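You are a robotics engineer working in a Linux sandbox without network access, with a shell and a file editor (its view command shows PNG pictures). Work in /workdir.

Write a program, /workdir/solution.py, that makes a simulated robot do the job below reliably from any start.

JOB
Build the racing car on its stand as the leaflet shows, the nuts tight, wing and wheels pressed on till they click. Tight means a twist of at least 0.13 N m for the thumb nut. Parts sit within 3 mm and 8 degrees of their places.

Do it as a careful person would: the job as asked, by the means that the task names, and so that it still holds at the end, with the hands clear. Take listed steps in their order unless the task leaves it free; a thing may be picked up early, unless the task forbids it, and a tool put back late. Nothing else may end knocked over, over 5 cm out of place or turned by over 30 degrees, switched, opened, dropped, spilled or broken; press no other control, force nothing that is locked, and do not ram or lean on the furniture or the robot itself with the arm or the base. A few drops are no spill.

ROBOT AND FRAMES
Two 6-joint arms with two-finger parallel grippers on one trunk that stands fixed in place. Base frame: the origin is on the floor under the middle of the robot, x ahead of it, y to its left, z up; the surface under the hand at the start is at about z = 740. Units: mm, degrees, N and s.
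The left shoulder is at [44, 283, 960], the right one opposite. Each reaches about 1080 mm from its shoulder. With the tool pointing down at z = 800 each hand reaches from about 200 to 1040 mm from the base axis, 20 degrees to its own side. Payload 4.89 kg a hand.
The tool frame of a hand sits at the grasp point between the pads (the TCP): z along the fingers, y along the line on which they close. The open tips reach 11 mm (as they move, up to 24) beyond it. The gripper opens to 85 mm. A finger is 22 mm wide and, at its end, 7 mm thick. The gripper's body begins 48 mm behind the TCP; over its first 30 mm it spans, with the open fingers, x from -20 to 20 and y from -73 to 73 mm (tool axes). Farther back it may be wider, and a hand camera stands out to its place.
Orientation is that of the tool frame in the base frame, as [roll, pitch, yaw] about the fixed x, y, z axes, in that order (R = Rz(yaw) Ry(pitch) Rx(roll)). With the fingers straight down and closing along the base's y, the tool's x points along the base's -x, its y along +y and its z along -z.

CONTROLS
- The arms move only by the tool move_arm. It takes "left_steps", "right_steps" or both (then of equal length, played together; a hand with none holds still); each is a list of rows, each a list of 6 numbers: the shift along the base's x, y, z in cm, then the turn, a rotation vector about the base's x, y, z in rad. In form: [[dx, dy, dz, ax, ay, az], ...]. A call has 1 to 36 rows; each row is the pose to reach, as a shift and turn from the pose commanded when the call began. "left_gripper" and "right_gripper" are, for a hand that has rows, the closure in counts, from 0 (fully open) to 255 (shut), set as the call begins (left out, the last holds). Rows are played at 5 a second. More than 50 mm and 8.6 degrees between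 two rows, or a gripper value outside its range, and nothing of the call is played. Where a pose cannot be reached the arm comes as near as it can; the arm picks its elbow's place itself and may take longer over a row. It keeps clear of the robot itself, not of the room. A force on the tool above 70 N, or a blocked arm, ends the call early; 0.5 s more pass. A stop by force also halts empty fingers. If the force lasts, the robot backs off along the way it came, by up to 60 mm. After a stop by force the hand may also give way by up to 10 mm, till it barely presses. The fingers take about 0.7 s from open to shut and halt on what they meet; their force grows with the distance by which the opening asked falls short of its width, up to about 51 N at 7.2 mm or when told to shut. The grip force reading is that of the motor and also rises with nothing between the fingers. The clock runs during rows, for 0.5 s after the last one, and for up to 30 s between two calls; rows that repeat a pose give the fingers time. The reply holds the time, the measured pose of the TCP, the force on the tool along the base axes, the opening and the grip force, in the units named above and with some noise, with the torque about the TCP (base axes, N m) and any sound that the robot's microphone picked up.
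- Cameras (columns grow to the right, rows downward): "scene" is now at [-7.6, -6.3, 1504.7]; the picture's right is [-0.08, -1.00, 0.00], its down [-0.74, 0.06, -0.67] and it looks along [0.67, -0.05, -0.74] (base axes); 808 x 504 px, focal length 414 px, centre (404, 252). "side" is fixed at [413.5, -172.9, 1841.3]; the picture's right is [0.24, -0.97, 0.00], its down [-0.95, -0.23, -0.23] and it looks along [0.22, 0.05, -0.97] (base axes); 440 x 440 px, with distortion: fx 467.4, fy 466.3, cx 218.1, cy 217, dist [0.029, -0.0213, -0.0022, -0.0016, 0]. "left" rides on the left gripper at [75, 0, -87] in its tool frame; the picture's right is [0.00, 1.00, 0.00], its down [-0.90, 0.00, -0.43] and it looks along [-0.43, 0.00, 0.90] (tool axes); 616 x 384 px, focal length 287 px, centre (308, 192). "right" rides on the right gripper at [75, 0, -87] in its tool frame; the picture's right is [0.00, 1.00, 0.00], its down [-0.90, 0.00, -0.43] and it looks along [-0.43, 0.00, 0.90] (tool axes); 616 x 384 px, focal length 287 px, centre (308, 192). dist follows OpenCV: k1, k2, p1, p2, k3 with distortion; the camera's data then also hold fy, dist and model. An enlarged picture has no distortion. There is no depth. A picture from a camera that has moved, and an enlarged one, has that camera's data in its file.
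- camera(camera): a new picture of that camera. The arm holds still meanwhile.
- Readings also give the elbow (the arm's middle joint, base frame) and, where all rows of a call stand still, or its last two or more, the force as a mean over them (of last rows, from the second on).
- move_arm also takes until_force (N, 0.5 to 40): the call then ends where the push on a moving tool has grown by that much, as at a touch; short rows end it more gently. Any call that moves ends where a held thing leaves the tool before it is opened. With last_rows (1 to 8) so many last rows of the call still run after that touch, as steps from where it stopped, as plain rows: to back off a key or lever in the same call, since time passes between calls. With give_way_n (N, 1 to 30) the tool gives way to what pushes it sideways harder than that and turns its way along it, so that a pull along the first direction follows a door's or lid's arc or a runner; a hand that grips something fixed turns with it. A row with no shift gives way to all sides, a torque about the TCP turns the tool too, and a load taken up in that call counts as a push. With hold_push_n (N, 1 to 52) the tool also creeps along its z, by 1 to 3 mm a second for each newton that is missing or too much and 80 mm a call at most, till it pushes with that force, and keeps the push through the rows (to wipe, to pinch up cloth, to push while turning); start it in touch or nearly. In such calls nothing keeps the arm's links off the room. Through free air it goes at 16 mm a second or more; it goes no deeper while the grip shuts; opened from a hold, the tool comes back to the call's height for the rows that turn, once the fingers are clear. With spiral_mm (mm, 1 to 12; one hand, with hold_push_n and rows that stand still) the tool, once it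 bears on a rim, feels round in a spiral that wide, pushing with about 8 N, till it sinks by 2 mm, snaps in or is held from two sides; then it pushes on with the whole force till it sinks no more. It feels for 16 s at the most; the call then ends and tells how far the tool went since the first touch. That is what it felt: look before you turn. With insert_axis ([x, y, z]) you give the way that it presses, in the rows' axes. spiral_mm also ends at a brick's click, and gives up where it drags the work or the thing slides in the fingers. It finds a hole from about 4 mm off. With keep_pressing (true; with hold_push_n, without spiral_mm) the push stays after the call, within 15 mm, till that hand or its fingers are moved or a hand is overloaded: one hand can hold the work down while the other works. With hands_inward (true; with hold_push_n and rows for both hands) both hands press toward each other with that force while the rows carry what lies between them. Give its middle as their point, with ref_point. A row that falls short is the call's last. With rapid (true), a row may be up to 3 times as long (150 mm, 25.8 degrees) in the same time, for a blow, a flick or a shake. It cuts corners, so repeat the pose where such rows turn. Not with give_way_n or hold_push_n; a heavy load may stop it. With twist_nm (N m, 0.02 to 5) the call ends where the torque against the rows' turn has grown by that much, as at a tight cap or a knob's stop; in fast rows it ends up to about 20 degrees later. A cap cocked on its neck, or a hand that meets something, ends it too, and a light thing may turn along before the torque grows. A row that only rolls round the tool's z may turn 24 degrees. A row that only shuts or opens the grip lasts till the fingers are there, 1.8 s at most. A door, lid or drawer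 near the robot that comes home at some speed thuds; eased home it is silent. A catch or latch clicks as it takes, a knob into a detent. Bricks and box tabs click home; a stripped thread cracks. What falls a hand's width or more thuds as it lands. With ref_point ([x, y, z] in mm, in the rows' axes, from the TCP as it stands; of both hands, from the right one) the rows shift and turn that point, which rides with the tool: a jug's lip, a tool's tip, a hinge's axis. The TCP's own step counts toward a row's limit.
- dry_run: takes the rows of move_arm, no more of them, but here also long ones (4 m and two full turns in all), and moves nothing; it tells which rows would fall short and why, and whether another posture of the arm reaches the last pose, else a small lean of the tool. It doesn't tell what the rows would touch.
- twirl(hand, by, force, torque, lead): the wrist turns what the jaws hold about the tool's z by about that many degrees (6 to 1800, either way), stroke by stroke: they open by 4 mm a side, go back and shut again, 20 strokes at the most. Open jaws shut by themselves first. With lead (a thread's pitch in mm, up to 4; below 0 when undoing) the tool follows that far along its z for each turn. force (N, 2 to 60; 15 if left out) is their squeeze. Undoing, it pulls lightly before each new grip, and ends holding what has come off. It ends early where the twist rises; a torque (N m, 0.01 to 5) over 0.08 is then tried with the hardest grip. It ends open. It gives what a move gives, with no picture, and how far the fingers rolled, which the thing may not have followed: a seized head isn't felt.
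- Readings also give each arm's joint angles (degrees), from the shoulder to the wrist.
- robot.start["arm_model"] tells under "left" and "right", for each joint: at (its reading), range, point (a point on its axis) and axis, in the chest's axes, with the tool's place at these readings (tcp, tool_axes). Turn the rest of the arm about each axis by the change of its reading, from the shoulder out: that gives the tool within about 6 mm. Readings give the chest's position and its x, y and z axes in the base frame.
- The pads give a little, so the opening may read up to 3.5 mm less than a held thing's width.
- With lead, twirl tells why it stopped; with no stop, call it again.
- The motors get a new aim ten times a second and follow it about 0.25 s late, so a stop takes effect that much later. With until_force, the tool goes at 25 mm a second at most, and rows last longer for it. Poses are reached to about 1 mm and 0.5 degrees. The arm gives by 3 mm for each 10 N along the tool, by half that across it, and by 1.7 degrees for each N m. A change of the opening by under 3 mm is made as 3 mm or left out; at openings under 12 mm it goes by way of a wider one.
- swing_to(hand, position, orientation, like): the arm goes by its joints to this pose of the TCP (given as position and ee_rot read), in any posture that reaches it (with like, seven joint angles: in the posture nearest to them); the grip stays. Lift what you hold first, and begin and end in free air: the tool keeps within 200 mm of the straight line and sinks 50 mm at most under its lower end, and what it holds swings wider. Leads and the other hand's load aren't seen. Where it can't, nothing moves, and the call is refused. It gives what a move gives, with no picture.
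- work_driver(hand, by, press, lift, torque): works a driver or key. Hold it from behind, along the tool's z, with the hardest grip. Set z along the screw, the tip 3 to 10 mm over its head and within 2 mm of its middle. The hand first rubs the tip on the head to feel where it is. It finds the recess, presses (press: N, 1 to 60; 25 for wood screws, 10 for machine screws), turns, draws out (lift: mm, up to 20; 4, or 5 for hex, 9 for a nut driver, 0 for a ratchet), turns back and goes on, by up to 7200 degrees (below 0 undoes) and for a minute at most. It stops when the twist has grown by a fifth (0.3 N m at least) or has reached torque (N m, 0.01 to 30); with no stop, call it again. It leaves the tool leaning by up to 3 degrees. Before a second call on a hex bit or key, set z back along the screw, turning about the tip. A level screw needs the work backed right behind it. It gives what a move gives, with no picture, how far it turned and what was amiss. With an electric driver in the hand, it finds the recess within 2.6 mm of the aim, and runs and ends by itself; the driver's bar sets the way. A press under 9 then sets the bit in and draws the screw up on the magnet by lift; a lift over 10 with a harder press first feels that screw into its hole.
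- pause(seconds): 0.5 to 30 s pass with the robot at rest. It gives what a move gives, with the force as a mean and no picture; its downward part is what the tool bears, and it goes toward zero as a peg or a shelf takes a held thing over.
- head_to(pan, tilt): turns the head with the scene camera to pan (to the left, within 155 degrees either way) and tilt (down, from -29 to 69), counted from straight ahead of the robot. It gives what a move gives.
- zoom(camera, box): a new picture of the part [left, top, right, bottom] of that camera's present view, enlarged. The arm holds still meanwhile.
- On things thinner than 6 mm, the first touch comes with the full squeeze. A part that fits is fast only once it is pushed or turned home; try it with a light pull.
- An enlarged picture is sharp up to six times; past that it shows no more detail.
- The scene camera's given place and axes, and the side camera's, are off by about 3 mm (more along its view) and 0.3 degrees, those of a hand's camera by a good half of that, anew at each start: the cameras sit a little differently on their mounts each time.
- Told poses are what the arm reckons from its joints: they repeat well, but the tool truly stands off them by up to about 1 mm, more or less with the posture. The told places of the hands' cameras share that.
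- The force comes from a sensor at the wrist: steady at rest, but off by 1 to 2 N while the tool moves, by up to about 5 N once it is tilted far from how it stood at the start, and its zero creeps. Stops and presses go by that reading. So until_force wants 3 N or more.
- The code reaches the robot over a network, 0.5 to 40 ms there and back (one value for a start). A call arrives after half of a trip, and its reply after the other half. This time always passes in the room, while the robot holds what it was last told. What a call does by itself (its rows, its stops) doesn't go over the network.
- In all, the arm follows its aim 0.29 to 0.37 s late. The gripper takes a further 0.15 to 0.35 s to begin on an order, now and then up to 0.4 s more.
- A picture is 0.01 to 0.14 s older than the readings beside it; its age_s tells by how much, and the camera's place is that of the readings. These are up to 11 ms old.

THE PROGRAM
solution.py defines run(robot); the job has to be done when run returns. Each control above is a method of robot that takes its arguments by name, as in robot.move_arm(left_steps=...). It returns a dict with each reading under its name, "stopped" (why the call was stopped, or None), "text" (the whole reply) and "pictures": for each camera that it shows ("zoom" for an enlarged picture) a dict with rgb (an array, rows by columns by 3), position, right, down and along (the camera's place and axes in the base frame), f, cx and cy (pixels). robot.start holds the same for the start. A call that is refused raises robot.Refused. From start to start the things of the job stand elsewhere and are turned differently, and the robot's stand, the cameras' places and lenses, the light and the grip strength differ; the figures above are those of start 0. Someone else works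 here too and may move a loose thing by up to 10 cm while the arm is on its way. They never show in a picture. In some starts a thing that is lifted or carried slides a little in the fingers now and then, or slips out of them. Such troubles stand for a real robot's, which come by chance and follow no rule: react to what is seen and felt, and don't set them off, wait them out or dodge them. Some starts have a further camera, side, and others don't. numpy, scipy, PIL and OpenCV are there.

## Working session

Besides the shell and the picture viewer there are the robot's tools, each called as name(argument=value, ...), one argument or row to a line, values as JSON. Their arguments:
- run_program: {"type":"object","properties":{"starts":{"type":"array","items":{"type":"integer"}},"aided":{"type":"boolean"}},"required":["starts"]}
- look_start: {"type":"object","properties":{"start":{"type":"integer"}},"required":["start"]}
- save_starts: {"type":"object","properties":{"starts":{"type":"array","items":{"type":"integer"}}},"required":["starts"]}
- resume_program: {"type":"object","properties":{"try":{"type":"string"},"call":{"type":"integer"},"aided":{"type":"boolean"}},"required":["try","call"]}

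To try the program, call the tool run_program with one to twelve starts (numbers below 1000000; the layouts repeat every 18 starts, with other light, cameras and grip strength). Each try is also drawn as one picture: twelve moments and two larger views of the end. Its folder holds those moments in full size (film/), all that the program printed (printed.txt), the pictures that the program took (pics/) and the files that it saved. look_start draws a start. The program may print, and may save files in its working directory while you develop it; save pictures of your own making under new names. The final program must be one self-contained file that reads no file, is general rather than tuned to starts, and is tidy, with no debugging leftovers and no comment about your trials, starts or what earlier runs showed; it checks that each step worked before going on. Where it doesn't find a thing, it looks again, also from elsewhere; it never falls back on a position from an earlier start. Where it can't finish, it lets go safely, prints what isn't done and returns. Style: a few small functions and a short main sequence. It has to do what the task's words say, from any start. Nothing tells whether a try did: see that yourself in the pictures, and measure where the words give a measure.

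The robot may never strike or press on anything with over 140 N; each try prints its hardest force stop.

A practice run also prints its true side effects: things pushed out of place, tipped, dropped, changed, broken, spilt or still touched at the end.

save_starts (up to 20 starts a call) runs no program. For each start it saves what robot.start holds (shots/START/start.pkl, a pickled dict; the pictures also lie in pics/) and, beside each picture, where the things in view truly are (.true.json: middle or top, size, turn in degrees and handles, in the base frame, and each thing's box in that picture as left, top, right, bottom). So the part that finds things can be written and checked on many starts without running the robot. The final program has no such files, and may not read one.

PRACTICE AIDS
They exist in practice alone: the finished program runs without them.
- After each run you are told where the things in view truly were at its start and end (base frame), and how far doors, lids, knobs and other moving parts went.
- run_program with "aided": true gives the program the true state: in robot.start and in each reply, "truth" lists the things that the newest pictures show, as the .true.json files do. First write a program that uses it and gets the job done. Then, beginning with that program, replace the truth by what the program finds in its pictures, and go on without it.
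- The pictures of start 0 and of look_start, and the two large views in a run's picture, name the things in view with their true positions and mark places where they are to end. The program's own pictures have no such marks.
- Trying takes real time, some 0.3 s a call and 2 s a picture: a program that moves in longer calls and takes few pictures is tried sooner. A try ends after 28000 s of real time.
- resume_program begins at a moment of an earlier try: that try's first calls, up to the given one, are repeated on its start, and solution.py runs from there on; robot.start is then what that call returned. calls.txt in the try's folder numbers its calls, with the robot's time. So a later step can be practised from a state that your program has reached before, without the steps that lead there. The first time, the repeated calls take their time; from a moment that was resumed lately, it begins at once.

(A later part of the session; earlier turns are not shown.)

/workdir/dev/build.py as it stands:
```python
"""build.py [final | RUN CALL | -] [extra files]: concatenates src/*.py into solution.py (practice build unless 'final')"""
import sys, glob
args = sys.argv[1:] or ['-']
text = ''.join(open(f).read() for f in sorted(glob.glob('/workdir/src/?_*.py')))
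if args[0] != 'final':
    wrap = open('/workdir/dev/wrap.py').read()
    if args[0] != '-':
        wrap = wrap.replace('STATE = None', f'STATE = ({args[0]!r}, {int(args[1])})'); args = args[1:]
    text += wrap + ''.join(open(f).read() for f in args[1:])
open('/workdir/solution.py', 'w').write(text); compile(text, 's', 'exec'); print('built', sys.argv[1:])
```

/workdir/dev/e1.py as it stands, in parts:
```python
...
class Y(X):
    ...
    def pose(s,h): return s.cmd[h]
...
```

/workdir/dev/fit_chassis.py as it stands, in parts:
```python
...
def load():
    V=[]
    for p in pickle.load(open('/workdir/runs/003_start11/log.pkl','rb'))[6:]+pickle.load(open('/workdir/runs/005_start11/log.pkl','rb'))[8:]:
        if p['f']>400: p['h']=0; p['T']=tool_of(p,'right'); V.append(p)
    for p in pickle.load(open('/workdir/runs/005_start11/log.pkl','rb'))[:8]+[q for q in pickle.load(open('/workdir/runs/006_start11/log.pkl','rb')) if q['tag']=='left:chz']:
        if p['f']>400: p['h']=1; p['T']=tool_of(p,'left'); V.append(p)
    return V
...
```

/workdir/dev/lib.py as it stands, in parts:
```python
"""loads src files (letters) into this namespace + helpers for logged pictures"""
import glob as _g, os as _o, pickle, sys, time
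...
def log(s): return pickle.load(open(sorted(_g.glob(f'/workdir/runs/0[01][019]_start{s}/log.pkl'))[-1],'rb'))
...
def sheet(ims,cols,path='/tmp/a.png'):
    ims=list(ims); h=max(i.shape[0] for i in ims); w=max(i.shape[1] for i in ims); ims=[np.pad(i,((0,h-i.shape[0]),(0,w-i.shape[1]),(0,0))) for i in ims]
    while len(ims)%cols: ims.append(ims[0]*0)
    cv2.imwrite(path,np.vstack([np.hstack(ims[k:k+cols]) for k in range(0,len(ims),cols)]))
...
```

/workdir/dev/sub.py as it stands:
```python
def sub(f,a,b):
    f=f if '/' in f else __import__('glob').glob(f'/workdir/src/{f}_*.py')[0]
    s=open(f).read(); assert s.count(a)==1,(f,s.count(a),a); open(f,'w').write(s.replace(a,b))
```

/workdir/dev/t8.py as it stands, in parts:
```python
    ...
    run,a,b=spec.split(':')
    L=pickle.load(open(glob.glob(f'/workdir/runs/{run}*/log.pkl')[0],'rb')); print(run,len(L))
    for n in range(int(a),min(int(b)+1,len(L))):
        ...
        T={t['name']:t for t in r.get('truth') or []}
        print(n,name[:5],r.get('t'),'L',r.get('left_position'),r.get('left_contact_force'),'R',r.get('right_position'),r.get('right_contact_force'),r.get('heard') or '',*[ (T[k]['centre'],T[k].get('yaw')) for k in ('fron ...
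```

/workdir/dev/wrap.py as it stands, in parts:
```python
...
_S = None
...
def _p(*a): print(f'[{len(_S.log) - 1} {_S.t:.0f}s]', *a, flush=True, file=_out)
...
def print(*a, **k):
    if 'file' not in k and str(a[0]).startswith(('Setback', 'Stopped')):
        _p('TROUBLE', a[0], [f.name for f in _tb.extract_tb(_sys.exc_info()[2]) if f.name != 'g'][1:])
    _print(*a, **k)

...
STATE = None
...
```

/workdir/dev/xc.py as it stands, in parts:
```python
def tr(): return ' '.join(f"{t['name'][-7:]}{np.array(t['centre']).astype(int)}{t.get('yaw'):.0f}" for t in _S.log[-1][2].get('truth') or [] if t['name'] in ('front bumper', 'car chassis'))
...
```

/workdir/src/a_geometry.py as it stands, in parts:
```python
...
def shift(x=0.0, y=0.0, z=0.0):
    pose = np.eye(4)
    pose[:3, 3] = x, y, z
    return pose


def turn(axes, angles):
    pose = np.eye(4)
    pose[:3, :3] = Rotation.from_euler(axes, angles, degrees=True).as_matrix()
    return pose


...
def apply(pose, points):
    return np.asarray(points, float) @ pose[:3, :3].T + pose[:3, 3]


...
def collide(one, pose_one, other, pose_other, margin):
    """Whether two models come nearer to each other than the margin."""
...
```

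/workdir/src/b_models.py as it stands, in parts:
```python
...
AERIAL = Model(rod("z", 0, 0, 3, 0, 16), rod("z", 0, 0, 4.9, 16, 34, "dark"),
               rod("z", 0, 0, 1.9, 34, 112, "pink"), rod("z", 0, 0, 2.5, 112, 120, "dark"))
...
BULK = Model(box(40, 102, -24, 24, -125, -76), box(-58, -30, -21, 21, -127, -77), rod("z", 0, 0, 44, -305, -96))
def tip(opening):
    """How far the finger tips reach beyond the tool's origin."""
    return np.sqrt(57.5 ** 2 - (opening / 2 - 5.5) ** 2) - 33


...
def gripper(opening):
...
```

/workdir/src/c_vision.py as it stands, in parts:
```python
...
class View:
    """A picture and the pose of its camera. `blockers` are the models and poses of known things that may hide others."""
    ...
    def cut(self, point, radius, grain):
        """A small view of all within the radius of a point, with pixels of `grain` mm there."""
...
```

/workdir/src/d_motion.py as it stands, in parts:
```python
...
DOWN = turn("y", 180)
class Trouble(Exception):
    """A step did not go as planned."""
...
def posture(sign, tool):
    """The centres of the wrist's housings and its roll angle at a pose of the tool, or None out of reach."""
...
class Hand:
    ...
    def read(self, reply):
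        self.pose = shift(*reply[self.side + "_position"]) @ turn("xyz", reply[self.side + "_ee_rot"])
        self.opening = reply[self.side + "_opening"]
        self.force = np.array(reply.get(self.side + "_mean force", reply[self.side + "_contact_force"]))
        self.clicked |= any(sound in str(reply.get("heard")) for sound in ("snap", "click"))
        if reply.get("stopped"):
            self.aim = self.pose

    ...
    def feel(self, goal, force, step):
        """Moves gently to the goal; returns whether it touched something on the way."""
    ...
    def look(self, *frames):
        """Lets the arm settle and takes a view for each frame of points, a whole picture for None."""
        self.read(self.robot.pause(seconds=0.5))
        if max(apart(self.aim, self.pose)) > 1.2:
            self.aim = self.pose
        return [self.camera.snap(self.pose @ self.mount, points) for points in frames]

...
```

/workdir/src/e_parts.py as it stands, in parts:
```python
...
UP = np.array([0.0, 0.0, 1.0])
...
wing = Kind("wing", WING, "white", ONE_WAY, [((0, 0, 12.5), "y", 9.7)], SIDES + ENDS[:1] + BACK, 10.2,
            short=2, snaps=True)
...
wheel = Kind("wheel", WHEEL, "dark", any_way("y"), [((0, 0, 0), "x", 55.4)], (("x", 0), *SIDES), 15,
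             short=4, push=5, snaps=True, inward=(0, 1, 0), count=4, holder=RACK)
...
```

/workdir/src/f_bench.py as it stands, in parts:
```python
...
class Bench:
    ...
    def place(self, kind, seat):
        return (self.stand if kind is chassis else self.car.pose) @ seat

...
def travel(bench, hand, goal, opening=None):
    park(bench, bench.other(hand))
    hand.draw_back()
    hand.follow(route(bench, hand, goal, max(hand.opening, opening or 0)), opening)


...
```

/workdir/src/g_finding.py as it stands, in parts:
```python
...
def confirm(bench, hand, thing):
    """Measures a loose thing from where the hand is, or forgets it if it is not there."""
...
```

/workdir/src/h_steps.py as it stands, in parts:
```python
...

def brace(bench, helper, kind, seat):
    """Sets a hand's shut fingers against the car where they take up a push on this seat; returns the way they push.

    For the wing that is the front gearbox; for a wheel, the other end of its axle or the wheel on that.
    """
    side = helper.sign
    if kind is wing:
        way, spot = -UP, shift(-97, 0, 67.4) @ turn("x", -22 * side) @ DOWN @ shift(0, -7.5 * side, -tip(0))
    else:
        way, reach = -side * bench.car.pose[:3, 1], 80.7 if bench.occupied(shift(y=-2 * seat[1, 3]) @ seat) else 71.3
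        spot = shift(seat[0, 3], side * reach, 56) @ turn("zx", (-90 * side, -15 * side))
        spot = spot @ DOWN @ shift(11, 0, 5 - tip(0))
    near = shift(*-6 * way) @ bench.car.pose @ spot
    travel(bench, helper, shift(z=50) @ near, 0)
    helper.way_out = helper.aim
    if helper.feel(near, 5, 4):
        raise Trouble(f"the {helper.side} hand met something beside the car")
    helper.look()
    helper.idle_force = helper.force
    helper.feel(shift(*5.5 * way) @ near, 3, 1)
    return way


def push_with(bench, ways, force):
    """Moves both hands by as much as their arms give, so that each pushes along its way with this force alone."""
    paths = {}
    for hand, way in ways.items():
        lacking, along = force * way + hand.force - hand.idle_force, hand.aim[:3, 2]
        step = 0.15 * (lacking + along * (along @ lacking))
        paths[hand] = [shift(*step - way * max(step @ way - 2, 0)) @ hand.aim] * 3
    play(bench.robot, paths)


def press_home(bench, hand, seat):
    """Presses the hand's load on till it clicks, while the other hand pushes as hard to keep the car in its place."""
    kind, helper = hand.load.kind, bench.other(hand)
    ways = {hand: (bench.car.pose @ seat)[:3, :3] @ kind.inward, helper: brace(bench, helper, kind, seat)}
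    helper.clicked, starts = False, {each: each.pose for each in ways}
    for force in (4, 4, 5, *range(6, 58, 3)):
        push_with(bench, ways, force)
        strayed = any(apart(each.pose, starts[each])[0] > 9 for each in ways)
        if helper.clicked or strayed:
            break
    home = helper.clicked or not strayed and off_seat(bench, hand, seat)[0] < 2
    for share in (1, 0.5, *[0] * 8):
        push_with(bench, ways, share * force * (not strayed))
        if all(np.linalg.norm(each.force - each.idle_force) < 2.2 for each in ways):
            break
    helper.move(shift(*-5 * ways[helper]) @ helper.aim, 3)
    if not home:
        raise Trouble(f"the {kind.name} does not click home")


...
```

```bash
cd /workdir && grep -v 'spot\|confirm.*True\|  car\|  hold\|last look.*True\|picked\|  sq\|STATE\|  left' $(ls -d runs/* | tail -1)/log.txt | cut -c1-190 | sed 's/  */ /g' | head -70
```

```text
[472 0s] plan wheel seat ('right', 0, 0, array([ 0., 0., -9.]), array([620., -58., 796., 1.])) 0.4s
[493 1076s] feel True goal-pose [-0.5 -0.67 -1.56] F [ 0.9 0.9 -0.8]
[494 1077s] pw 4 r [620.6 -63.4 807.6] F[ 0. -0. -1.] l [706. 33.1 846.1] F[ 0. -0. 2.] bumper[591 8 791]90 chassis[716 10 810]-89
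[495 1078s] pw 4 r [620.3 -62.6 807.5] F[ 0. -0. -1.] l [706.1 33. 846.1] F[-0. 2. 4.] bumper[591 8 791]90 chassis[716 10 810]-89
[496 1080s] pw 5 r [620.6 -61.9 807.4] F[ 0. -1. -0.] l [706.1 33. 846.1] F[-0. 2. 4.] bumper[591 8 791]90 chassis[716 10 810]-89
[497 1081s] pw 6 r [620.5 -61.6 807.4] F[ 0. -3. -1.] l [706.1 33. 846.1] F[-0. 2. 4.] bumper[591 8 791]90 chassis[716 10 810]-89
[498 1082s] pw 9 r [620.7 -61.6 807.3] F[-2. -4. 2.] l [706.1 33. 846.1] F[-1. 2. 6.] bumper[591 8 791]90 chassis[716 10 810]-89
[499 1084s] pw 12 r [620. -60.8 807.2] F[ 0. -5. -0.] l [706.3 33.1 846. ] F[ 0. 5. 10.] bumper[591 9 791]90 chassis[716 10 810]-90
[500 1085s] pw 15 r [620. -59.8 807.2] F[-2. -8. 0.] l [706.9 33.1 846. ] F[-0. 7. 12.] bumper[591 10 791]89 chassis[716 10 810]-90
[501 1086s] pw 18 r [619.4 -59.4 807.4] F[ -3. -12. 1.] l [707.2 32.8 846. ] F[-0. 7. 14.] bumper[592 11 791]89 chassis[716 10 810]-91
[502 1088s] pw 21 r [619.2 -59. 807.4] F[ -2. -15. 1.] l [707.2 32.7 846. ] F[ 1. 8. 17.] bumper[592 11 791]89 chassis[716 10 810]-91
[503 1089s] pw 24 r [619.1 -58.5 807.2] F[ 1. -17. -0.] l [707.3 32.7 845.9] F[-3. 8. 20.] bumper[592 11 791]89 chassis[716 10 810]-91
[504 1090s] pw 27 r [619.2 -58.1 807.2] F[ -1. -21. 0.] l [707.2 32.6 845.9] F[-2. 11. 24.] bumper[592 11 791]89 chassis[716 10 810]-91
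[505 1092s] pw 30 r [619. -58. 807.4] F[ 1. -24. -1.] l [707.3 32.6 845.9] F[-2. 11. 26.] bumper[592 12 791]89 chassis[716 10 810]-91
[506 1093s] ! move_arm ['heard: snap']
[506 1093s] pw 33 r [619.2 -57.3 807.6] F[ -2. -26. 1.] l [707.2 32.6 845.9] F[-0. 11. 27.] bumper[592 11 791]89 chassis[716 10 810]-91
[507 1094s] pw 33 r [619.1 -57.3 807.6] F[ 1. -28. 1.] l [707. 32.5 845.9] F[-1. 14. 30.] bumper[592 12 791]89 chassis[716 10 810]-91
[508 1095s] pw 16.5 r [619.2 -57.3 807.5] F[ 1. -25. -1.] l [707. 32.7 846. ] F[ 2. 9. 22.] bumper[592 11 791]89 chassis[716 10 810]-91
[509 1097s] pw 0 r [619.2 -57.4 807.5] F[ 1. -13. 1.] l [707. 32.8 846.1] F[4. 1. 8.] bumper[592 11 791]89 chassis[716 10 810]-91
[510 1098s] pw 0 r [619.2 -57.5 807.5] F[ 1. -7. -2.] l [706.9 32.9 846.2] F[ 2. -0. 4.] bumper[592 11 791]89 chassis[716 10 810]-91
[511 1099s] pw 0 r [619.2 -57.6 807.5] F[ 1. -4. -0.] l [706.5 33. 846.2] F[ 2. -0. 2.] bumper[591 11 791]89 chassis[716 10 810]-91
[512 1101s] pw 0 r [619.4 -58. 807.7] F[-1. -5. 0.] l [706.2 33. 845.9] F[1. 0. 0.] bumper[592 11 791]89 chassis[716 10 810]-90
[513 1102s] pw 0 r [619.6 -58.4 807.6] F[ 1. -2. -0.] l [706.4 33. 845.9] F[ 0. -0. -0.] bumper[591 10 791]89 chassis[716 10 810]-90
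[514 1103s] pw 0 r [619.6 -58.5 807.7] F[ 1. -2. -0.] l [706.4 33. 845.9] F[ 0. -0. -0.] bumper[591 10 791]89 chassis[716 10 810]-90
[515 1104s] pw 0 r [619.7 -58.9 807.5] F[ 0. -2. -0.] l [706.4 33.1 845.9] F[ 0. -0. -0.] bumper[591 10 791]90 chassis[715 10 810]-90
[522 1112s] bump 291 0.78 [ 0.25 -0.05 -0.79]
[522 1112s] SEAT wheel True 3 0.54 [-0.3 -0.6 -1.1 0.5 -2.8 -0.3] true-est [-0.9 -1.2 -0.5] yaw -180.0 tilt 90
[522 1112s] plan wheel seat ('left', 0, 0, array([ 0., 0., -9.]), array([ 620., 77., 796., -180.])) 0.2s
[539 1140s] TROUBLE Setback: the right arm finds no free way. ['fit', 'press_home', 'brace', 'travel', 'route']
[546 1154s] feel True goal-pose [-0.05 0.02 -1.69] F [ 0.1 0.5 -0.1]
[552 1167s] plan wheel seat ('left', 0, 0, array([-0., -0., 9.]), array([619., 78., 796., 0.])) 0.2s
[569 1202s] TROUBLE Setback: the right arm finds no free way. ['fit', 'press_home', 'brace', 'travel', 'route']
[576 1215s] feel True goal-pose [-0.1 0.18 -0.54] F [ 0. 0.9 -0.7]
[581 1223s] plan wheel seat ('left', 0, 0, array([ 0., 0., -9.]), array([ 619., 77., 796., -179.])) 0.2s
[609 1264s] TROUBLE Setback: the right arm finds no free way. ['fit', 'press_home', 'brace', 'travel', 'route']
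[616 1278s] feel False goal-pose [-0.1 0.15 -0.32] F [-0.6 0.7 0.4]
[621 1285s] plan wheel seat ('left', 0, 0, array([ 0., 0., -9.]), array([ 618., 76., 796., -179.])) 0.2s
[637 1314s] TROUBLE Setback: the right arm finds no free way. ['fit', 'press_home', 'brace', 'travel', 'route']
[644 1327s] feel False goal-pose [-0.11 -0.03 -0.5 ] F [0.3 0.8 0.6]
[649 1334s] plan wheel seat ('left', 0, 0, array([-0., -0., 9.]), array([618., 76., 796., 1.])) 0.2s
[674 1372s] TROUBLE Setback: the right arm finds no free way. ['fit', 'press_home', 'brace', 'travel', 'route']
[681 1386s] feel False goal-pose [-0.41 -0.49 -0.4 ] F [-0.2 1.2 -0.8]
[686 1393s] plan wheel seat ('left', 0, 0, array([ 0., 0., -9.]), array([ 618., 76., 796., -179.])) 0.2s
[736 1456s] TROUBLE Setback: the right arm finds no free way. ['fit', 'press_home', 'brace', 'travel', 'route']
[743 1470s] feel False goal-pose [-0.61 0.71 -0.37] F [-0.3 0.6 -1.2]
[748 1477s] plan wheel seat ('left', 0, 0, array([ 0., 0., -9.]), array([ 617., 76., 796., -180.])) 0.2s
[773 1515s] TROUBLE Setback: the right arm finds no free way. ['fit', 'press_home', 'brace', 'travel', 'route']
[780 1529s] feel False goal-pose [-0.29 -0.53 -0.41] F [-0.1 0.8 -0.4]
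[785 1535s] plan wheel seat ('left', 0, 0, array([ 0., 0., -9.]), array([ 617., 76., 796., -179.])) 0.2s
[826 1591s] TROUBLE Setback: the right arm finds no free way. ['fit', 'press_home', 'brace', 'travel', 'route']
[826 1591s] TROUBLE Stopped because the right arm finds no free way. Not done: wheel. ['persist']
[833 1605s] feel False goal-pose [ 0.42 0.03 -0.01] F [ 0.7 1.1 -0.5]
[836 1613s] END real 810 cpu 24
```

```bash
cd /workdir
cd dev; OMP_NUM_THREADS=1 python3 - <<'E'
from lib import *
import itertools
stand=shift(717,10,740)
class H: pass
for (wx,ws),yawc in itertools.product(itertools.product((100,-100),(1,-1)),(0,)):
    seat=shift(wx,ws*67.4,56)@turn('z',90+ws*90)
    side=-ws
    for flip in (0,180):
        wt=stand@shift(wx,ws*71.4,56)@turn('z',-90*ws+flip)@DOWN@shift(0,0,9-tip(55.4))
        cam=apply(wt,(75,0,-87))-stand[:3,3]
        out=[]
        for lean,yaw,x in ((22,-90,-14),(22,90,-14),(30,-90,-14),(22,0,-14),(22,180,-14)):
            spot = stand@shift(x, 24, 79.5) @ turn("zx", (yaw * side, -lean * side)) @ DOWN @ shift(0, 0, -tip(0))
            res=[]
            for off in (shift(),shift(z=46),shift(*-46*spot[:3,2])):
                t=off@spot
                m=max([mm for mm in (0,1,2,4,6,9,12,16,20) if not any(collide(a,t,b,pb,mm) for a in (gripper(0),BULK) for b,pb in ((gripper(55),wt),(BULK,wt),(AERIAL,stand@shift(69,-37,43))))],default=-1)
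                res.append(m)
            out.append((lean,yaw,res,posture(side,spot) is not None))
        print(wx,ws,'cam',cam.round(),out)
E
```

```text
100 1 cam [100. 146. 154.] [(22, -90, [16, 20, 20], True), (22, 90, [16, 20, 20], True), (30, -90, [16, 20, 20], True), (22, 0, [20, 20, 20], True), (22, 180, [0, 12, 20], True)]
100 1 cam [100.  -4. 154.] [(22, -90, [16, 20, 20], True), (22, 90, [16, 20, 20], True), (30, -90, [16, 20, 20], True), (22, 0, [20, 20, 20], True), (22, 180, [-1, 12, 16], True)]
100 -1 cam [ 100. -146.  154.] [(22, -90, [20, 20, 20], True), (22, 90, [20, 20, 20], True), (30, -90, [20, 20, 20], True), (22, 0, [20, 20, 20], True), (22, 180, [20, 20, 20], True)]
100 -1 cam [100.   4. 154.] [(22, -90, [20, 20, 20], True), (22, 90, [20, 20, 20], True), (30, -90, [20, 20, 20], True), (22, 0, [20, 20, 20], True), (22, 180, [6, 20, 20], True)]
-100 1 cam [-100.  146.  154.] [(22, -90, [4, 9, 16], True), (22, 90, [4, 9, 16], True), (30, -90, [9, 9, 20], True), (22, 0, [4, 12, 20], True), (22, 180, [0, 16, 20], True)]
-100 1 cam [-100.   -4.  154.] [(22, -90, [-1, 2, 4], True), (22, 90, [-1, 2, 4], True), (30, -90, [-1, 1, 4], True), (22, 0, [-1, 12, 16], True), (22, 180, [0, 16, 16], True)]
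-100 -1 cam [-100. -146.  154.] [(22, -90, [20, 20, 20], True), (22, 90, [20, 20, 20], True), (30, -90, [20, 20, 20], True), (22, 0, [20, 20, 20], True), (22, 180, [20, 20, 20], True)]
-100 -1 cam [-100.    4.  154.] [(22, -90, [6, 9, 16], True), (22, 90, [6, 6, 16], True), (30, -90, [12, 12, 20], True), (22, 0, [6, 20, 20], True), (22, 180, [9, 20, 20], True)]
```

```bash
cd /workdir/dev; OMP_NUM_THREADS=1 python3 - <<'E'
from lib import *
import itertools
stand=shift(717,10,740)
for (wx,ws) in itertools.product((100,-100),(1,-1)):
    side=-ws
    for flip in (0,180):
        wt=stand@shift(wx,ws*71.4,56)@turn('z',-90*ws+flip)@DOWN@shift(0,0,9-tip(55.4))
        out=[]
        for lean,yaw,x in ((22,-90,-14-np.sign(wx)*16),(22,0,-14-np.sign(wx)*12),(26,-90,-14-np.sign(wx)*16)):
            spot = stand@shift(x, 24, 79.5) @ turn("zx", (yaw * side, -lean * side)) @ DOWN @ shift(-10*(yaw!=0), -7.5*side*(yaw==0), -tip(0))
            res=[]
            for off in (shift(),shift(z=46),shift(*-46*spot[:3,2])):
                t=off@spot
                m=max([mm for mm in (0,1,2,4,6,9,12,16,20) if not any(collide(a,t,b,pb,mm) for a in (gripper(0),BULK) for b,pb in ((gripper(55),wt),(BULK,wt),(AERIAL,stand@shift(69,-37,43))))],default=-1)
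                res.append(m)
            out.append((lean,yaw,res))
        print(wx,ws,flip,out)
print([ (round(np.degrees(np.arccos(-h[2,2]))), (h[:3,0]).round(1)) for h,_,p in wheel.holds if p==0])
E
```

```text
100 1 0 [(22, -90, [20, 20, 20]), (22, 0, [20, 20, 20]), (26, -90, [20, 20, 20])]
100 1 180 [(22, -90, [20, 20, 20]), (22, 0, [20, 20, 20]), (26, -90, [20, 20, 20])]
100 -1 0 [(22, -90, [20, 20, 20]), (22, 0, [20, 20, 20]), (26, -90, [20, 20, 20])]
100 -1 180 [(22, -90, [20, 20, 20]), (22, 0, [20, 20, 20]), (26, -90, [20, 20, 20])]
-100 1 0 [(22, -90, [12, 16, 16]), (22, 0, [-1, 9, 20]), (26, -90, [9, 16, 16])]
-100 1 180 [(22, -90, [12, 12, 12]), (22, 0, [-1, 9, 16]), (26, -90, [9, 12, 12])]
-100 -1 0 [(22, -90, [20, 20, 20]), (22, 0, [20, 20, 20]), (26, -90, [20, 20, 20])]
-100 -1 180 [(22, -90, [12, 16, 16]), (22, 0, [1, 20, 20]), (26, -90, [12, 16, 20])]
[(0, array([-0., -1., -0.])), (0, array([0., 1., 0.])), (15, array([-0. , -1. ,  0.3])), (15, array([ 0. ,  1. , -0.3])), (30, array([-0. , -0.9,  0.5])), (30, array([ 0. ,  0.9, -0.5])), (45, array([-0. , -0.7,  0.7])), (45, array([ 0. ,  0.7, -0.7])), (60, array([-0. , -0.5,  0.9])), (60, array([ 0. ,  0.5, -0.9])), (75, array([-0. , -0.3,  1. ])), (75, array([ 0. ,  0.3, -1. ])), (90, array([ 0., -0.,  1.])), (90, array([-0.,  0., -1.])), (105, array([-0. ,  0.3,  1. ])), (105, array([ 0. , -0.3, -1. ])), (120, array([0. , 0.5, 0.9])), (120, array([-0. , -0.5, -0.9])), (135, array([0. , 0.7, 0.7])), (135, array([-0. , -0.7, -0.7])), (150, array([0. , 0.9, 0.5])), (150, array([-0. , -0.9, -0.5])), (165, array([0. , 1. , 0.3])), (165, array([-0. , -1. , -0.3])), (180, array([0., 1., 0.])), (180, array([-0., -1., -0.])), (165, array([ 0. ,  1. , -0.3])), (165, array([-0. , -1. ,  0.3])), (150, array([ 0.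 ,  0.9, -0.5])), (150, array([-0. , -0.9,  0.5])), (135, array([ 0. ,  0.7, -0.7])), (135, array([-0. , -0.7,  0.7])), (120, array([ 0. ,  0.5, -0.9])), (120, array([-0. , -0.5,  0.9])), (105, array([ 0. ,  0.3, -1. ])), (105, array([-0. , -0.3,  1. ])), (90, array([-0.,  0., -1.])), (90, array([ 0., -0.,  1.])), (75, array([-0. , -0.3, -1. ])), (75, array([0. , 0.3, 1. ])), (60, array([-0. , -0.5, -0.9])), (60, array([0. , 0.5, 0.9])), (45, array([-0. , -0.7, -0.7])), (45, array([0. , 0.7, 0.7])), (30, array([-0. , -0.9, -0.5])), (30, array([0. , 0.9, 0.5])), (15, array([-0. , -1. , -0.3])), (15, array([0. , 1. , 0.3]))]
```

```bash
cd /workdir/dev; cat sub.py; PYTHONPATH=. python3 - <<'E'
from sub import sub
src=open('/workdir/src/h_steps.py').read()
a=src.index('def brace('); b=src.index('def push_with(')
new='''def brace(bench, helper, kind, seat):
    """Sets a hand's shut fingers on the car to hold it down against a push on this seat; returns the way they push.

    The front gearbox balances a push on the wing. The strap's rib keeps the car between the cheeks of its stand, which
    take a push on a wheel.
    """
    lean = turn("x", -22 * helper.sign)
    if kind is wing:
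        spot = shift(-97, 0, 67.4) @ lean @ DOWN @ shift(0, -7.5 * helper.sign)
    else:
        spot = shift(-14 - 0.16 * seat[0, 3], 24, 79.5) @ lean @ turn("z", -90 * helper.sign) @ DOWN @ shift(-10)
    touch = bench.car.pose @ spot @ shift(z=-tip(0))
    way = -UP if kind is wing else touch[:3, 2]
    travel(bench, helper, shift(*-60 * way) @ touch, 0)
    helper.way_out = helper.aim
    if helper.feel(shift(*-6 * way) @ touch, 5, 4):
        raise Trouble(f"the {helper.side} hand met something over the car")
    helper.look()
    helper.idle_force = helper.force
    helper.feel(shift(*0.5 * way) @ touch, 3, 1)
    return way


'''
open('/workdir/src/h_steps.py','w').write(src[:a]+new+src[b:])
sub('h','Presses the hand\'s load on till it clicks, while the other hand pushes as hard to keep the car in its place.','Presses the hand\'s load on till it clicks, while the other hand pushes as hard to keep the car on its stand.')
E
cat > x6.py <<'E'
_pw = push_with
def push_with(bench, ways, force):
    _pw(bench, ways, force); _S._on = _S._on or 1
    if force in (4, 21, 30, 39) or _S.log[-1][2].get('heard'): _p('  pw', force, *[f'{h.side[0]} {h.pose[:3, 3]} F{(h.force - h.idle_force).round(0)}' for h in ways], tr())
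    if _S._on == 2: _sys.exit()
def recover(bench): _sys.exit()
E
cd ..; python3 dev/build.py 023_start9 472 dev/xc.py dev/x6.py
cat > dev/lg.sh <<'E'
#!/bin/sh
# lg.sh [RUN]: short log
for d in $(ls -d /workdir/runs/${1:-$(ls /workdir/runs | tail -1 | cut -c1-3)}*); do echo "== $d"; grep -v 'spot\|confirm.*True\|  car\|  hold\|last look.*True\|picked\|  sq\|STATE\|  left\|  feel' $d/log.txt | cut -c1-${W:-190} | sed 's/  */ /g; s/array//g'; done
E
chmod +x dev/lg.sh
```

```text
def sub(f,a,b):
    f=f if '/' in f else __import__('glob').glob(f'/workdir/src/{f}_*.py')[0]
    s=open(f).read(); assert s.count(a)==1,(f,s.count(a),a); open(f,'w').write(s.replace(a,b))
built ['023_start9', '472', 'dev/xc.py', 'dev/x6.py']
```

resume_program(
  try="023_start9",
  call=472,
  aided=true,
)

```text
start 9: the program ran to its end; ended at 1203 s after 106 calls; force stops 0; side effects: none; picture: runs/044_start9/film.png
truly, at the start (base frame, mm): car battery middle [634.0, 350.0, 751.0], turned -84.0 degrees; finned controller middle [666.0, -203.0, 751.0], turned 9.0 degrees; small receiver middle [722.0, -176.0, 749.0], turned -61.0 degrees; steering servo middle [559.0, -96.0, 757.0], turned 177.0 degrees; car motor middle [570.0, -3.0, 753.0], turned -84.0 degrees; battery strap middle [775.0, 267.0, 747.0], turned -154.0 degrees; front bumper middle [577.0, -286.0, 748.0], turned -22.0 degrees; aerial tube middle [699.0, -279.0, 808.0], turned -77.0 degrees; racing wheel middle [586.0, 262.0, 776.0], turned -1.0 degrees; racing wheel middle [586.0, 194.0, 776.0], turned 180.0 degrees; racing wheel middle [670.0, 261.0, 776.0], turned -1.0 degrees; racing wheel middle [670.0, 193.0, 776.0], turned 180.0 degrees; thumb nut middle [649.0, -76.0, 746.0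], turned -154.0 degrees; thumb nut middle [845.0, -260.0, 746.0], turned -74.0 degrees; rear wing middle [767.0, -83.0, 750.0], turned -24.0 degrees; wheel board middle [627.0, 228.0, 746.0], turned -91.0 degrees
truly, at the end (base frame, mm): car battery middle [704.0, 34.0, 794.0], turned -90.0 degrees; finned controller middle [746.0, -15.0, 794.0], turned 91.0 degrees; small receiver middle [706.0, -15.0, 792.0], turned -90.0 degrees; steering servo middle [658.0, -16.0, 800.0], turned -90.0 degrees; car motor middle [787.0, 10.0, 798.0], turned -90.0 degrees; battery strap middle [703.0, 34.0, 812.0], turned -90.0 degrees; front bumper middle [590.0, 10.0, 791.0], turned 90.0 degrees; aerial tube middle [787.0, -27.0, 843.0], turned -60.0 degrees; racing wheel middle [817.0, 79.0, 796.0], turned 0.0 degrees; racing wheel middle [618.0, -59.0, 796.0], turned -180.0 degrees; racing wheel middle [617.0, 78.0, 796.0], turned 0.0 degrees; racing wheel middle [818.0, -58.0, 796.0], turned -180.0 degrees; thumb nut middle [644.0, 33.0, 815.0], turned -82.0 degrees; thumb nut middle [762.0, 34.0, 815.0], turned -58.0 degrees; rear wing middle [847.0, 11.0, 840.0], turned -90.0 degrees; car chassis middle [714.0, 10.0, 810.0], turned -90.0 degrees
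The car is built.
```

```bash
cd /workdir && dev/lg.sh | head -40
```

```text
== /workdir/runs/044_start9
[472 0s] plan wheel seat ('right', 0, 0, ([ 0., 0., -9.]), ([620., -58., 796., 1.])) 0.4s
[491 1074s] pw 4 r [620.4 -62.2 807.4] F[ 0. -1. -0.] l [721.6 33. 846.2] F[-1. 2. 4.] bumper[591 8 791]90 chassis[716 10 810]-89
[492 1076s] pw 4 r [620.4 -62.2 807.4] F[ 0. -1. -0.] l [721.7 32.9 846.2] F[-1. 2. 4.] bumper[591 8 791]90 chassis[716 10 810]-89
[499 1085s] pw 21 r [619.1 -58.6 807.2] F[ -2. -16. 1.] l [722.3 32.5 845.8] F[-0. 7. 17.] bumper[592 11 791]89 chassis[716 10 810]-91
[502 1089s] ! move_arm ['heard: snap']
[502 1089s] pw 30 r [619.1 -57. 807.4] F[ -2. -23. 1.] l [722.3 32.4 845.8] F[-3. 11. 26.] bumper[592 11 791]89 chassis[716 10 810]-91
[503 1090s] pw 30 r [619.1 -57. 807.4] F[ 0. -25. 0.] l [722.2 32.3 845.8] F[-2. 13. 27.] bumper[592 11 791]89 chassis[716 10 810]-91
[518 1108s] bump 301 0.76 [ 0.24 0.8 -0.68]
[518 1108s] SEAT wheel True 3 0.55 [-0.2 -0.7 -1.1 0.6 -2.4 -0.1] true-est [-0.3 -1. -0.4] yaw -180.0 tilt 90
[518 1108s] plan wheel seat ('left', 0, 0, ([ 0., 0., -9.]), ([ 619., 77., 796., -180.])) 0.2s
[540 1149s] pw 4 l [618. 79. 806.8] F[-0. 0. -0.] r [720.6 33.8 845.9] F[-0. 0. 1.] bumper[591 9 791]90 chassis[715 10 810]-89
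[541 1150s] pw 4 l [618. 79. 806.8] F[-0. 0. -0.] r [720.6 34.3 845.9] F[-1. -1. 3.] bumper[591 9 791]90 chassis[715 10 810]-89
[548 1160s] pw 21 l [618. 77.7 806.5] F[-1. 16. 0.] r [720.6 34.9 845.7] F[-2. -9. 17.] bumper[591 9 791]90 chassis[715 10 810]-89
[551 1163s] ! move_arm ['heard: snap']
[551 1163s] pw 30 l [618. 76.5 806.8] F[ 1. 24. 1.] r [720.5 34.9 845.6] F[ -2. -12. 25.] bumper[591 8 791]90 chassis[715 10 810]-89
[552 1165s] pw 30 l [618. 76.5 806.8] F[-2. 28. 2.] r [720.5 34.9 845.6] F[ -2. -12. 27.] bumper[591 8 791]90 chassis[715 10 810]-89
[564 1178s] bump 297 0.77 [ 0.07 -0.11 -0.52]
[564 1178s] SEAT wheel True 3 0.48 [ 0.2 -0.5 -1.5 -0.1 1.5 0. ] true-est [-0. 0.8 -0.4] yaw 1.0 tilt 90
[578 1203s] exit 
[578 1203s] END real 493 cpu 4
```

```bash
cd /workdir
dev/lg.sh 025_start31 | sed -n 1,200p | grep -n -i 'nut\|TROUBLE' | head -30; dev/lg.sh 025_start18 | head -50
```

```text
18:[232 371s] plan thumb nut seat ('right', 0, 0, ([0. , 0. , 3.5]), ([595., 84., 810., 30.])) 0.6s
22:[259 572s] SEAT thumb nut True 3 0.46 [-0.2 -0.1 1.5 0.5 -1.2 -0.2] true-est [ 0. -0.4 0.4] yaw 68.0 tilt 0
23:[259 572s] plan thumb nut seat ('right', 0, 0, ([0. , 0. , 3.5]), ([ 711., 85., 808., -150.])) 0.5s
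25:[266 584s] TROUBLE Setback: the thumb nut slipped out of the fingers. ['fit', 'fetch', 'pick', 'draw_back', 'move', 'follow', 'check_load']
26:[270 588s] plan thumb nut seat None 0.4s
27:[273 593s] plan thumb nut aside ('right', 0, 0, ([-0. , 0. , 10.5]), ([ 487., 60., 753., -150.])) 8.3s
28:[291 635s] plan thumb nut seat None 0.4s
29:[294 640s] plan thumb nut aside ('left', 0, 0, ([-0. , 0. , 10.5]), ([ 507., 0., 753., -180.])) 5.0s
30:[311 672s] plan thumb nut seat None 0.4s
31:[314 676s] plan thumb nut aside ('right', 0, 0, ([-0. , 0. , 10.5]), ([ 487., 60., 753., -150.])) 5.4s
32:[332 715s] plan thumb nut seat None 0.5s
33:[335 720s] plan thumb nut aside ('left', 0, 0, ([-0. , 0. , 10.5]), ([ 507., 0., 753., -180.])) 5.9s
34:[349 750s] TROUBLE Setback: the thumb nut cannot be got at. ['fit', 'fetch']
35:[352 753s] plan thumb nut seat None 0.5s
36:[355 758s] plan thumb nut aside ('right', 0, 0, ([-0. , 0. , 10.5]), ([ 487., 60., 753., -150.])) 6.0s
37:[373 797s] plan thumb nut seat None 0.5s
38:[376 802s] plan thumb nut aside ('left', 0, 0, ([-0. , 0. , 10.5]), ([ 507., 0., 753., -180.])) 5.8s
39:[393 835s] plan thumb nut seat None 0.5s
40:[396 840s] plan thumb nut aside ('right', 0, 0, ([-0. , 0. , 10.5]), ([ 487., 60., 753., -150.])) 5.9s
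41:[414 879s] plan thumb nut seat None 0.5s
42:[417 883s] plan thumb nut aside ('left', 0, 0, ([-0. , 0. , 10.5]), ([ 507., 0., 753., -180.])) 5.3s
43:[431 913s] TROUBLE Setback: the thumb nut cannot be got at. ['fit', 'fetch']
44:[434 916s] plan thumb nut seat None 0.5s
45:[437 921s] plan thumb nut aside ('right', 0, 0, ([-0. , 0. , 10.5]), ([ 487., 60., 753., -150.])) 5.8s
46:[455 960s] plan thumb nut seat None 0.4s
47:[458 964s] plan thumb nut aside ('left', 0, 0, ([-0. , 0. , 10.5]), ([ 507., 0., 753., -180.])) 5.0s
49:[466 985s] TROUBLE Setback: the thumb nut slipped out of the fingers. ['fit', 'fetch', '<genexpr>', 'set_aside', 'put_down', 'travel', 'follow', 'check_load']
50:[469 988s] plan thumb nut seat None 0.4s
51:[472 993s] plan thumb nut aside ('right', 0, 0, ([-0. , 0. , 10.5]), ([ 487., 60., 753., -150.])) 5.1s
52:[490 1031s] plan thumb nut seat None 0.4s
== /workdir/runs/025_start18
[32 46s] car [717. -89.4 740.8 -0.3] leaflet y 1.0 [([ 0.01, 0.28, -1.54, -0.04, -0.14, 0.04]), ([ 2.04, 2.47, 0.45, 0.04, -0.04, 0.09])]
[98 156s] plan chassis aside ('right', 0, 0, ([-12. , -3.5, 44.5]), ([ 477., -209., 700., 90.])) 0.5s
[120 190s] confirm chassis right False 0.62 [ 476.6 -209.1 700. 89.8] moved [0.5 0.2] true-est [ 0.4 -0.4 1. ] yaw 0.0 tilt 0
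[122 193s] plan motor aside ('right', 0, 0, ([0., 0., 4.]), ([437., -9., 740., -45.])) 0.7s
[141 227s] plan thumb nut aside ('right', 0, 0, ([0. , 0. , 3.5]), ([617., 11., 740., 30.])) 0.5s
[158 257s] confirm thumb nut right False 0.45 [617. 10.6 740. 30. ] moved [0. 0.] true-est [-2. -1.6 -0.5] yaw -168.0 tilt 0
[158 257s] plan chassis seat ('right', 0, 0, ([-12. , -3.5, 44.5]), ([717., -89., 741., -0.])) 0.0s
[184 293s] plan controller seat ('right', 0, 0, ([0., 0., 7.]), ([ 745., -115., 784., 180.])) 0.3s
[205 324s] SEAT controller True 3 0.69 [-0.8 -0.8 0.1 -0.3 1.8 -0.4] true-est [-0.3 0.7 -0.8] yaw -90.0 tilt 0
[205 324s] plan receiver seat ('right', 0, 0, ([0., 0., 9.]), ([ 705., -114., 784., -0.])) 0.2s
[226 356s] SEAT receiver True 3 0.70 [-1.6 0.3 1.9 0.1 1.2 0.1] true-est [-1.1 0.8 -0.5] yaw -90.0 tilt 0
[226 356s] plan servo seat ('right', 0, 0, ([ 0., 0., 10.]), ([ 661., -114., 784., -0.])) 0.3s
[256 398s] SEAT servo True 3 0.69 [-1.3 -0.1 1.4 0.1 0.4 -0.7] true-est [-0.6 0.4 -0.8] yaw -91.0 tilt 0
[256 398s] plan motor seat ('right', 0, 0, ([ 0. , 0. , 15.5]), ([787., -90., 785., -0.])) 0.2s
[277 429s] SEAT motor True 3 0.73 [-0.1 -0.3 -0.4 -0.2 0.5 -0.8] true-est [-0.7 0.3 -0.8] yaw 89.0 tilt 1
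[277 429s] plan battery seat ('right', 0, 0, ([0., 0., 9.]), ([703., -66., 784., -0.])) 0.5s
[298 459s] SEAT battery True 3 0.76 [-0.2 0.6 0.7 0. 0.6 0. ] true-est [ 0.5 0.2 -1.5] yaw -90.0 tilt 0
[298 459s] plan strap seat ('left', 0, 0, ([0. , 0. , 5.5]), ([702., -66., 806., -0.])) 0.5s
[319 494s] SEAT strap True 3 0.72 [ 0.4 0.9 0.2 0.8 -0.3 -0.1] true-est [ 0.3 1.4 -0.8] yaw -90.0 tilt 0
[359 566s] TROUBLE Setback: the thumb nut cannot be found. ['fit', 'fetch', 'search']
[359 566s] plan thumb nut seat None 0.4s
[362 569s] plan thumb nut aside ('left', 0, 0, ([-0. , 0. , 10.5]), ([537., -89., 753., -30.])) 5.0s
[380 609s] plan thumb nut seat None 0.4s
[383 613s] plan thumb nut aside ('right', 0, 0, ([-0. , 0. , 10.5]), ([ 557., -149., 753., -165.])) 4.7s
[400 645s] confirm thumb nut right False 0.00 [ 557. -149.4 752.9 -165. ] moved [0. 0.] true-est [-2. -0.6 -0.4] yaw -140.0 tilt 0
[439 711s] TROUBLE Setback: the thumb nut cannot be found. ['fit', 'fetch', 'search']
[439 711s] plan thumb nut seat None 0.4s
[442 714s] plan thumb nut aside ('right', 0, 0, ([-0. , 0. , 10.5]), ([ 537., -89., 753., -165.])) 4.6s
[459 746s] confirm thumb nut right False 0.00 [ 537. -89.4 752.9 -165. ] moved [0. 0.] true-est [-2. 0.4 -0.4] yaw -141.0 tilt 0
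[498 813s] TROUBLE Setback: the thumb nut cannot be found. ['fit', 'fetch', 'search']
[498 813s] plan thumb nut seat None 0.5s
[501 816s] plan thumb nut aside ('right', 0, 0, ([-0. , 0. , 10.5]), ([ 557., -149., 753., -165.])) 5.0s
[518 848s] confirm thumb nut right False 0.00 [ 557. -149.4 752.9 -165. ] moved [0. 0.] true-est [-2. -0.6 -0.4] yaw -142.0 tilt 0
[557 915s] TROUBLE Setback: the thumb nut cannot be found. ['fit', 'fetch', 'search']
[557 915s] plan thumb nut seat None 0.5s
[560 918s] plan thumb nut aside ('right', 0, 0, ([-0. , 0. , 10.5]), ([ 537., -89., 753., -165.])) 6.4s
[577 951s] confirm thumb nut right False 0.00 [ 537. -89.4 752.9 -165. ] moved [0. 0.] true-est [-2. -0.6 -0.4] yaw -146.0 tilt 0
[616 1018s] TROUBLE Setback: the thumb nut cannot be found. ['fit', 'fetch', 'search']
[616 1018s] plan thumb nut seat None 0.4s
[619 1022s] plan thumb nut aside ('right', 0, 0, ([-0. , 0. , 10.5]), ([ 557., -149., 753., -165.])) 6.0s
[636 1055s] confirm thumb nut right False 0.00 [ 557. -149.4 752.9 -165. ] moved [0. 0.] true-est [-3. 0.4 -0.4] yaw -149.0 tilt 0
[675 1121s] TROUBLE Setback: the thumb nut cannot be found. ['fit', 'fetch', 'search']
[675 1121s] plan thumb nut seat None 0.4s
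[678 1125s] plan thumb nut aside ('right', 0, 0, ([-0. , 0. , 10.5]), ([ 537., -89., 753., -165.])) 5.5s
[695 1157s] confirm thumb nut right False 0.00 [ 537. -89.4 752.9 -165. ] moved [0. 0.] true-est [-3. -0.6 -0.4] yaw -150.0 tilt 0
[734 1224s] TROUBLE Setback: the thumb nut cannot be found. ['fit', 'fetch', 'search']
[734 1224s] plan thumb nut seat None 0.4s
[737 1228s] plan thumb nut aside ('right', 0, 0, ([-0. , 0. , 10.5]), ([ 557., -149., 753., -165.])) 5.2s
[754 1260s] confirm thumb nut right False 0.00 [ 557. -149.4 752.9 -165. ] moved [0. 0.] true-est [-3. -0.6 -0.4] yaw -149.0 tilt 0
```

```bash
cd /workdir/dev; cat > t9.py <<'E'
from lib import *
import glob
def view_at(L,n,side,gainsrc=None):
    """view of logged picture n; camera pose from the picture's told place"""
    name,a,r=L[n]; p=list(r['pictures'].values())[0]
    rgb=cv2.imdecode(np.frombuffer(p['rgb'],np.uint8),1)
    return rgb,p,r.get('truth')
ims=[]
for run,ns in (('025_start31',(270,291,311,469)),('025_start18',(158,327,400,459))):
    L=pickle.load(open(glob.glob(f'/workdir/runs/{run}*/log.pkl')[0],'rb'))
    for n in ns:
        if L[n][0] not in('zoom','camera'): print(n,L[n][0]); continue
        rgb,p,T=view_at(L,n,None)
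        pose=shift(*p['position']); pose[:3,:3]=np.c_[p['right'],p['down'],p['along']]
        v=View(rgb.astype(np.float32),p['f'],(p['cx']-.5,p['cy']-.5),pose)
        t=[t for t in T if t['name']=='thumb nut' and t['centre'][2]<770]
        print(run,n,L[n][1],[(x['centre'],x['tilt']) for x in t])
        if t:
            c=v.cut(np.array(t[0]['centre']),22,.15); ims.append(cv2.resize(np.clip(c.rgb,0,255).astype(np.uint8)[...,::-1],(300,300)))
sheet(ims,4)
E
OMP_NUM_THREADS=1 python3 t9.py
```

```text
025_start31 270 {'camera': 'right', 'box': [199, 125, 418, 262]} [([679.0, -61.0, 746.0], 0)]
025_start31 291 {'camera': 'left', 'box': [203, 124, 404, 249]} [([486.0, 59.0, 746.0], 0)]
025_start31 311 {'camera': 'left', 'box': [196, 126, 411, 261]} [([504.0, 0.0, 746.0], 0)]
025_start31 469 {'camera': 'left', 'box': [196, 126, 411, 260]} [([505.0, 0.0, 746.0], 0)]
025_start18 158 {'camera': 'right', 'box': [197, 124, 414, 259]} [([615.0, 9.0, 746.0], 0)]
025_start18 327 {'camera': 'left', 'box': [208, 123, 410, 249]} [([615.0, 9.0, 746.0], 0)]
025_start18 400 {'camera': 'right', 'box': [196, 122, 414, 258]} [([555.0, -150.0, 746.0], 0)]
025_start18 459 {'camera': 'right', 'box': [197, 122, 414, 258]} [([535.0, -89.0, 746.0], 0)]
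```

View /tmp/a.png

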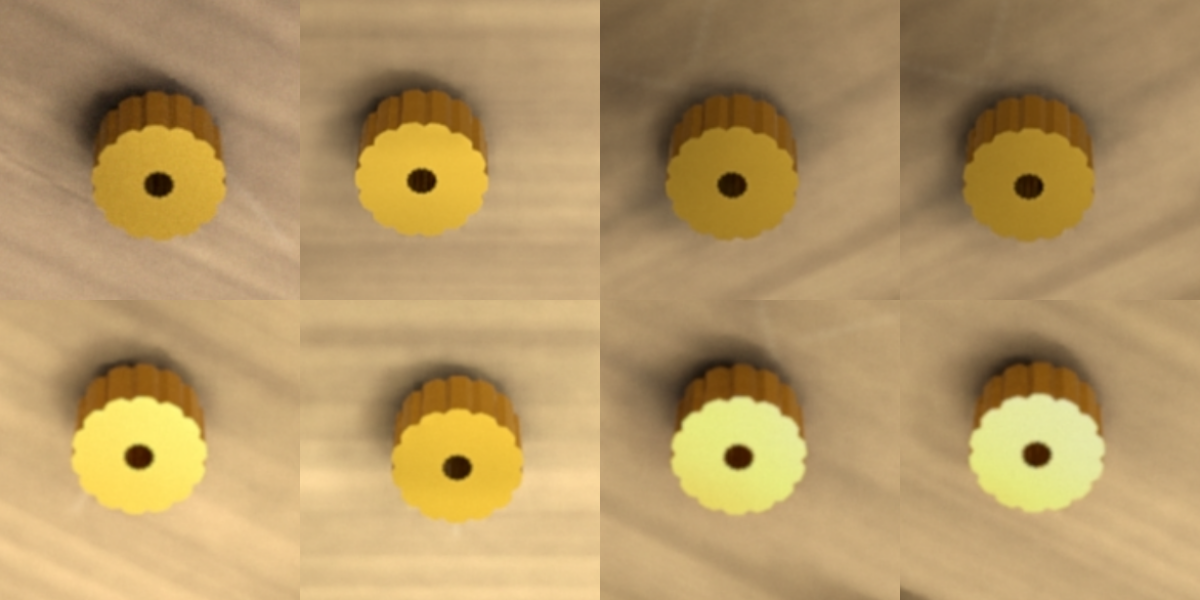

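```bash
cd /workdir/dev; cat t_det2.py | head -40; cat t_plan.py | head -60; OMP_NUM_THREADS=1 python3 - <<'E'
from lib import *
L=log(4); print([(p['tag'],p.get('side')) for p in L]); print(L[3].keys())
E
```

```text
from lib import *
THR=float(sys.argv[1]); rows=sum([pickle.load(open(f'/tmp/det{k}.pkl','rb')) for k in (0,9)],[])
for n in TR:
    R=[r for r in rows if r[2]==n]; good=[r for r in R if r[4]<THR and abs(r[5])<12]; bad=sorted([r for r in R if r not in good],key=lambda r:-r[3])
    best=[]
    for s in sorted({r[0] for r in rows}):
        for nn,P in truths(log(s)):
            if nn==n: best.append((round(float(max([r[3] for r in good if r[0]==s and np.hypot(*(P[:2,3]-r[6:]))<THR],default=0)),2),s))
    best.sort(); print(n,'median',best[len(best)//2][0],'low',best[:5],'\n     bad',[(r[0],r[1],round(float(r[3]),2),round(r[4]),round(r[5])) for r in bad[:5]])
from lib import *
class R:
    start=pickle.load(open('../shots/0/start.pkl','rb'))
K=dict(zip(TR,(controller,receiver,servo,motor,battery,strap,nut,aerial,wing,bumper,wheel)))
cal=pickle.load(open('cal2.pkl','rb'))
def bench_of(s):
    b=Bench(R); L=log(s); C=cal[s,'left'][0]; C=shift(round((C[0,3]-17)/50)*50+17,round((C[1,3]-10)/50)*50+10,740)
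    v=b.head.view(L[0],np.eye(4)); t=L[0]; v.pose=shift(*t['position']); v.pose[:3,:3]=np.c_[t['right'],t['down'],t['along']]
    lf=likeness(v,LEAFLET,'white',[C],150)[0][1]
    b.stand=C; b.car=Thing(chassis,C,True); b.fixtures=[(STAND,C),(LEAFLET,C@shift(y=lf[1,3]-C[1,3]))]
    b.loose=[Thing(K[n],P,True) for n,P in truths(L)]
    return b
if __name__=='__main__':
  for s in map(int,sys.argv[1:]):
    b=bench_of(s); out=[]; t0=time.time()
    for kind,seats in STEPS:
        for seat in [seats]:
            hands=b.hands if kind is not wheel else [b.hands[int(seat[1,3]<0)]]
            T=[t for t in b.loose if t.kind is kind]; G=[(t,plan_grasp(b,t,[b.car.pose@seat],hands,True)) for t in T]
            ok=[(strain(g.hand,g.tool),i) for i,(t,g) in enumerate(G) if g]
            if ok:
                t,g=G[min(ok)[1]]; lean=lambda T:round(np.degrees(np.arccos(min(1,-T[2,2]))))
                a,c=lean(g.tool),lean(g.goal@g.hold)
                if a or c: out.append(f'{kind.name}:{g.hand.side[0]}{a}/{c}')
            elif T:
                t=T[0]; g=plan_grasp(b,t,[shift(b.stand[0,3]-dx,b.stand[1,3]-20,740)@turn('z',y)@kind.rests[bool(kind.holder)][0] for y in(0,90,180,-90) for dx in(240,300)],b.hands)
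                out.append(f'**{kind.name}:'+(f'move{g.hand.side[0]}{round(np.degrees(np.arccos(min(1,-g.tool[2,2]))))}' if g else 'BURIED'))
            else: continue
            b.loose.remove(t); b.fixtures+=t.holder(); b.fitted.append((kind,seat))
    print(s,b.stand[:2,3],' '.join(out),round(time.time()-t0),flush=True)
[('scene', None), ('scenezoom', None), ('scenezoom', None), ('cal', 'left'), ('fing', 'left'), ('cal', 'left'), ('fing', 'left'), ('cal', 'left'), ('fing', 'left'), ('cal', 'left'), ('cal', 'left'), ('over', 'left'), ('fing', 'left'), ('fing', 'left'), ('fing', 'left'), ('over', 'left'), ('cal', 'right'), ('fing', 'right'), ('cal', 'right'), ('fing', 'right'), ('cal', 'right'), ('fing', 'right'), ('cal', 'right'), ('cal', 'right'), ('over', 'right'), ('fing', 'right'), ('fing', 'right'), ('fing', 'right'), ('over', 'right')]
dict_keys(['position', 'right', 'down', 'along', 'f', 'cx', 'cy', 'age_s', 'rgb', 'tag', 'truth', 'tool', 'opening', 'side'])
```

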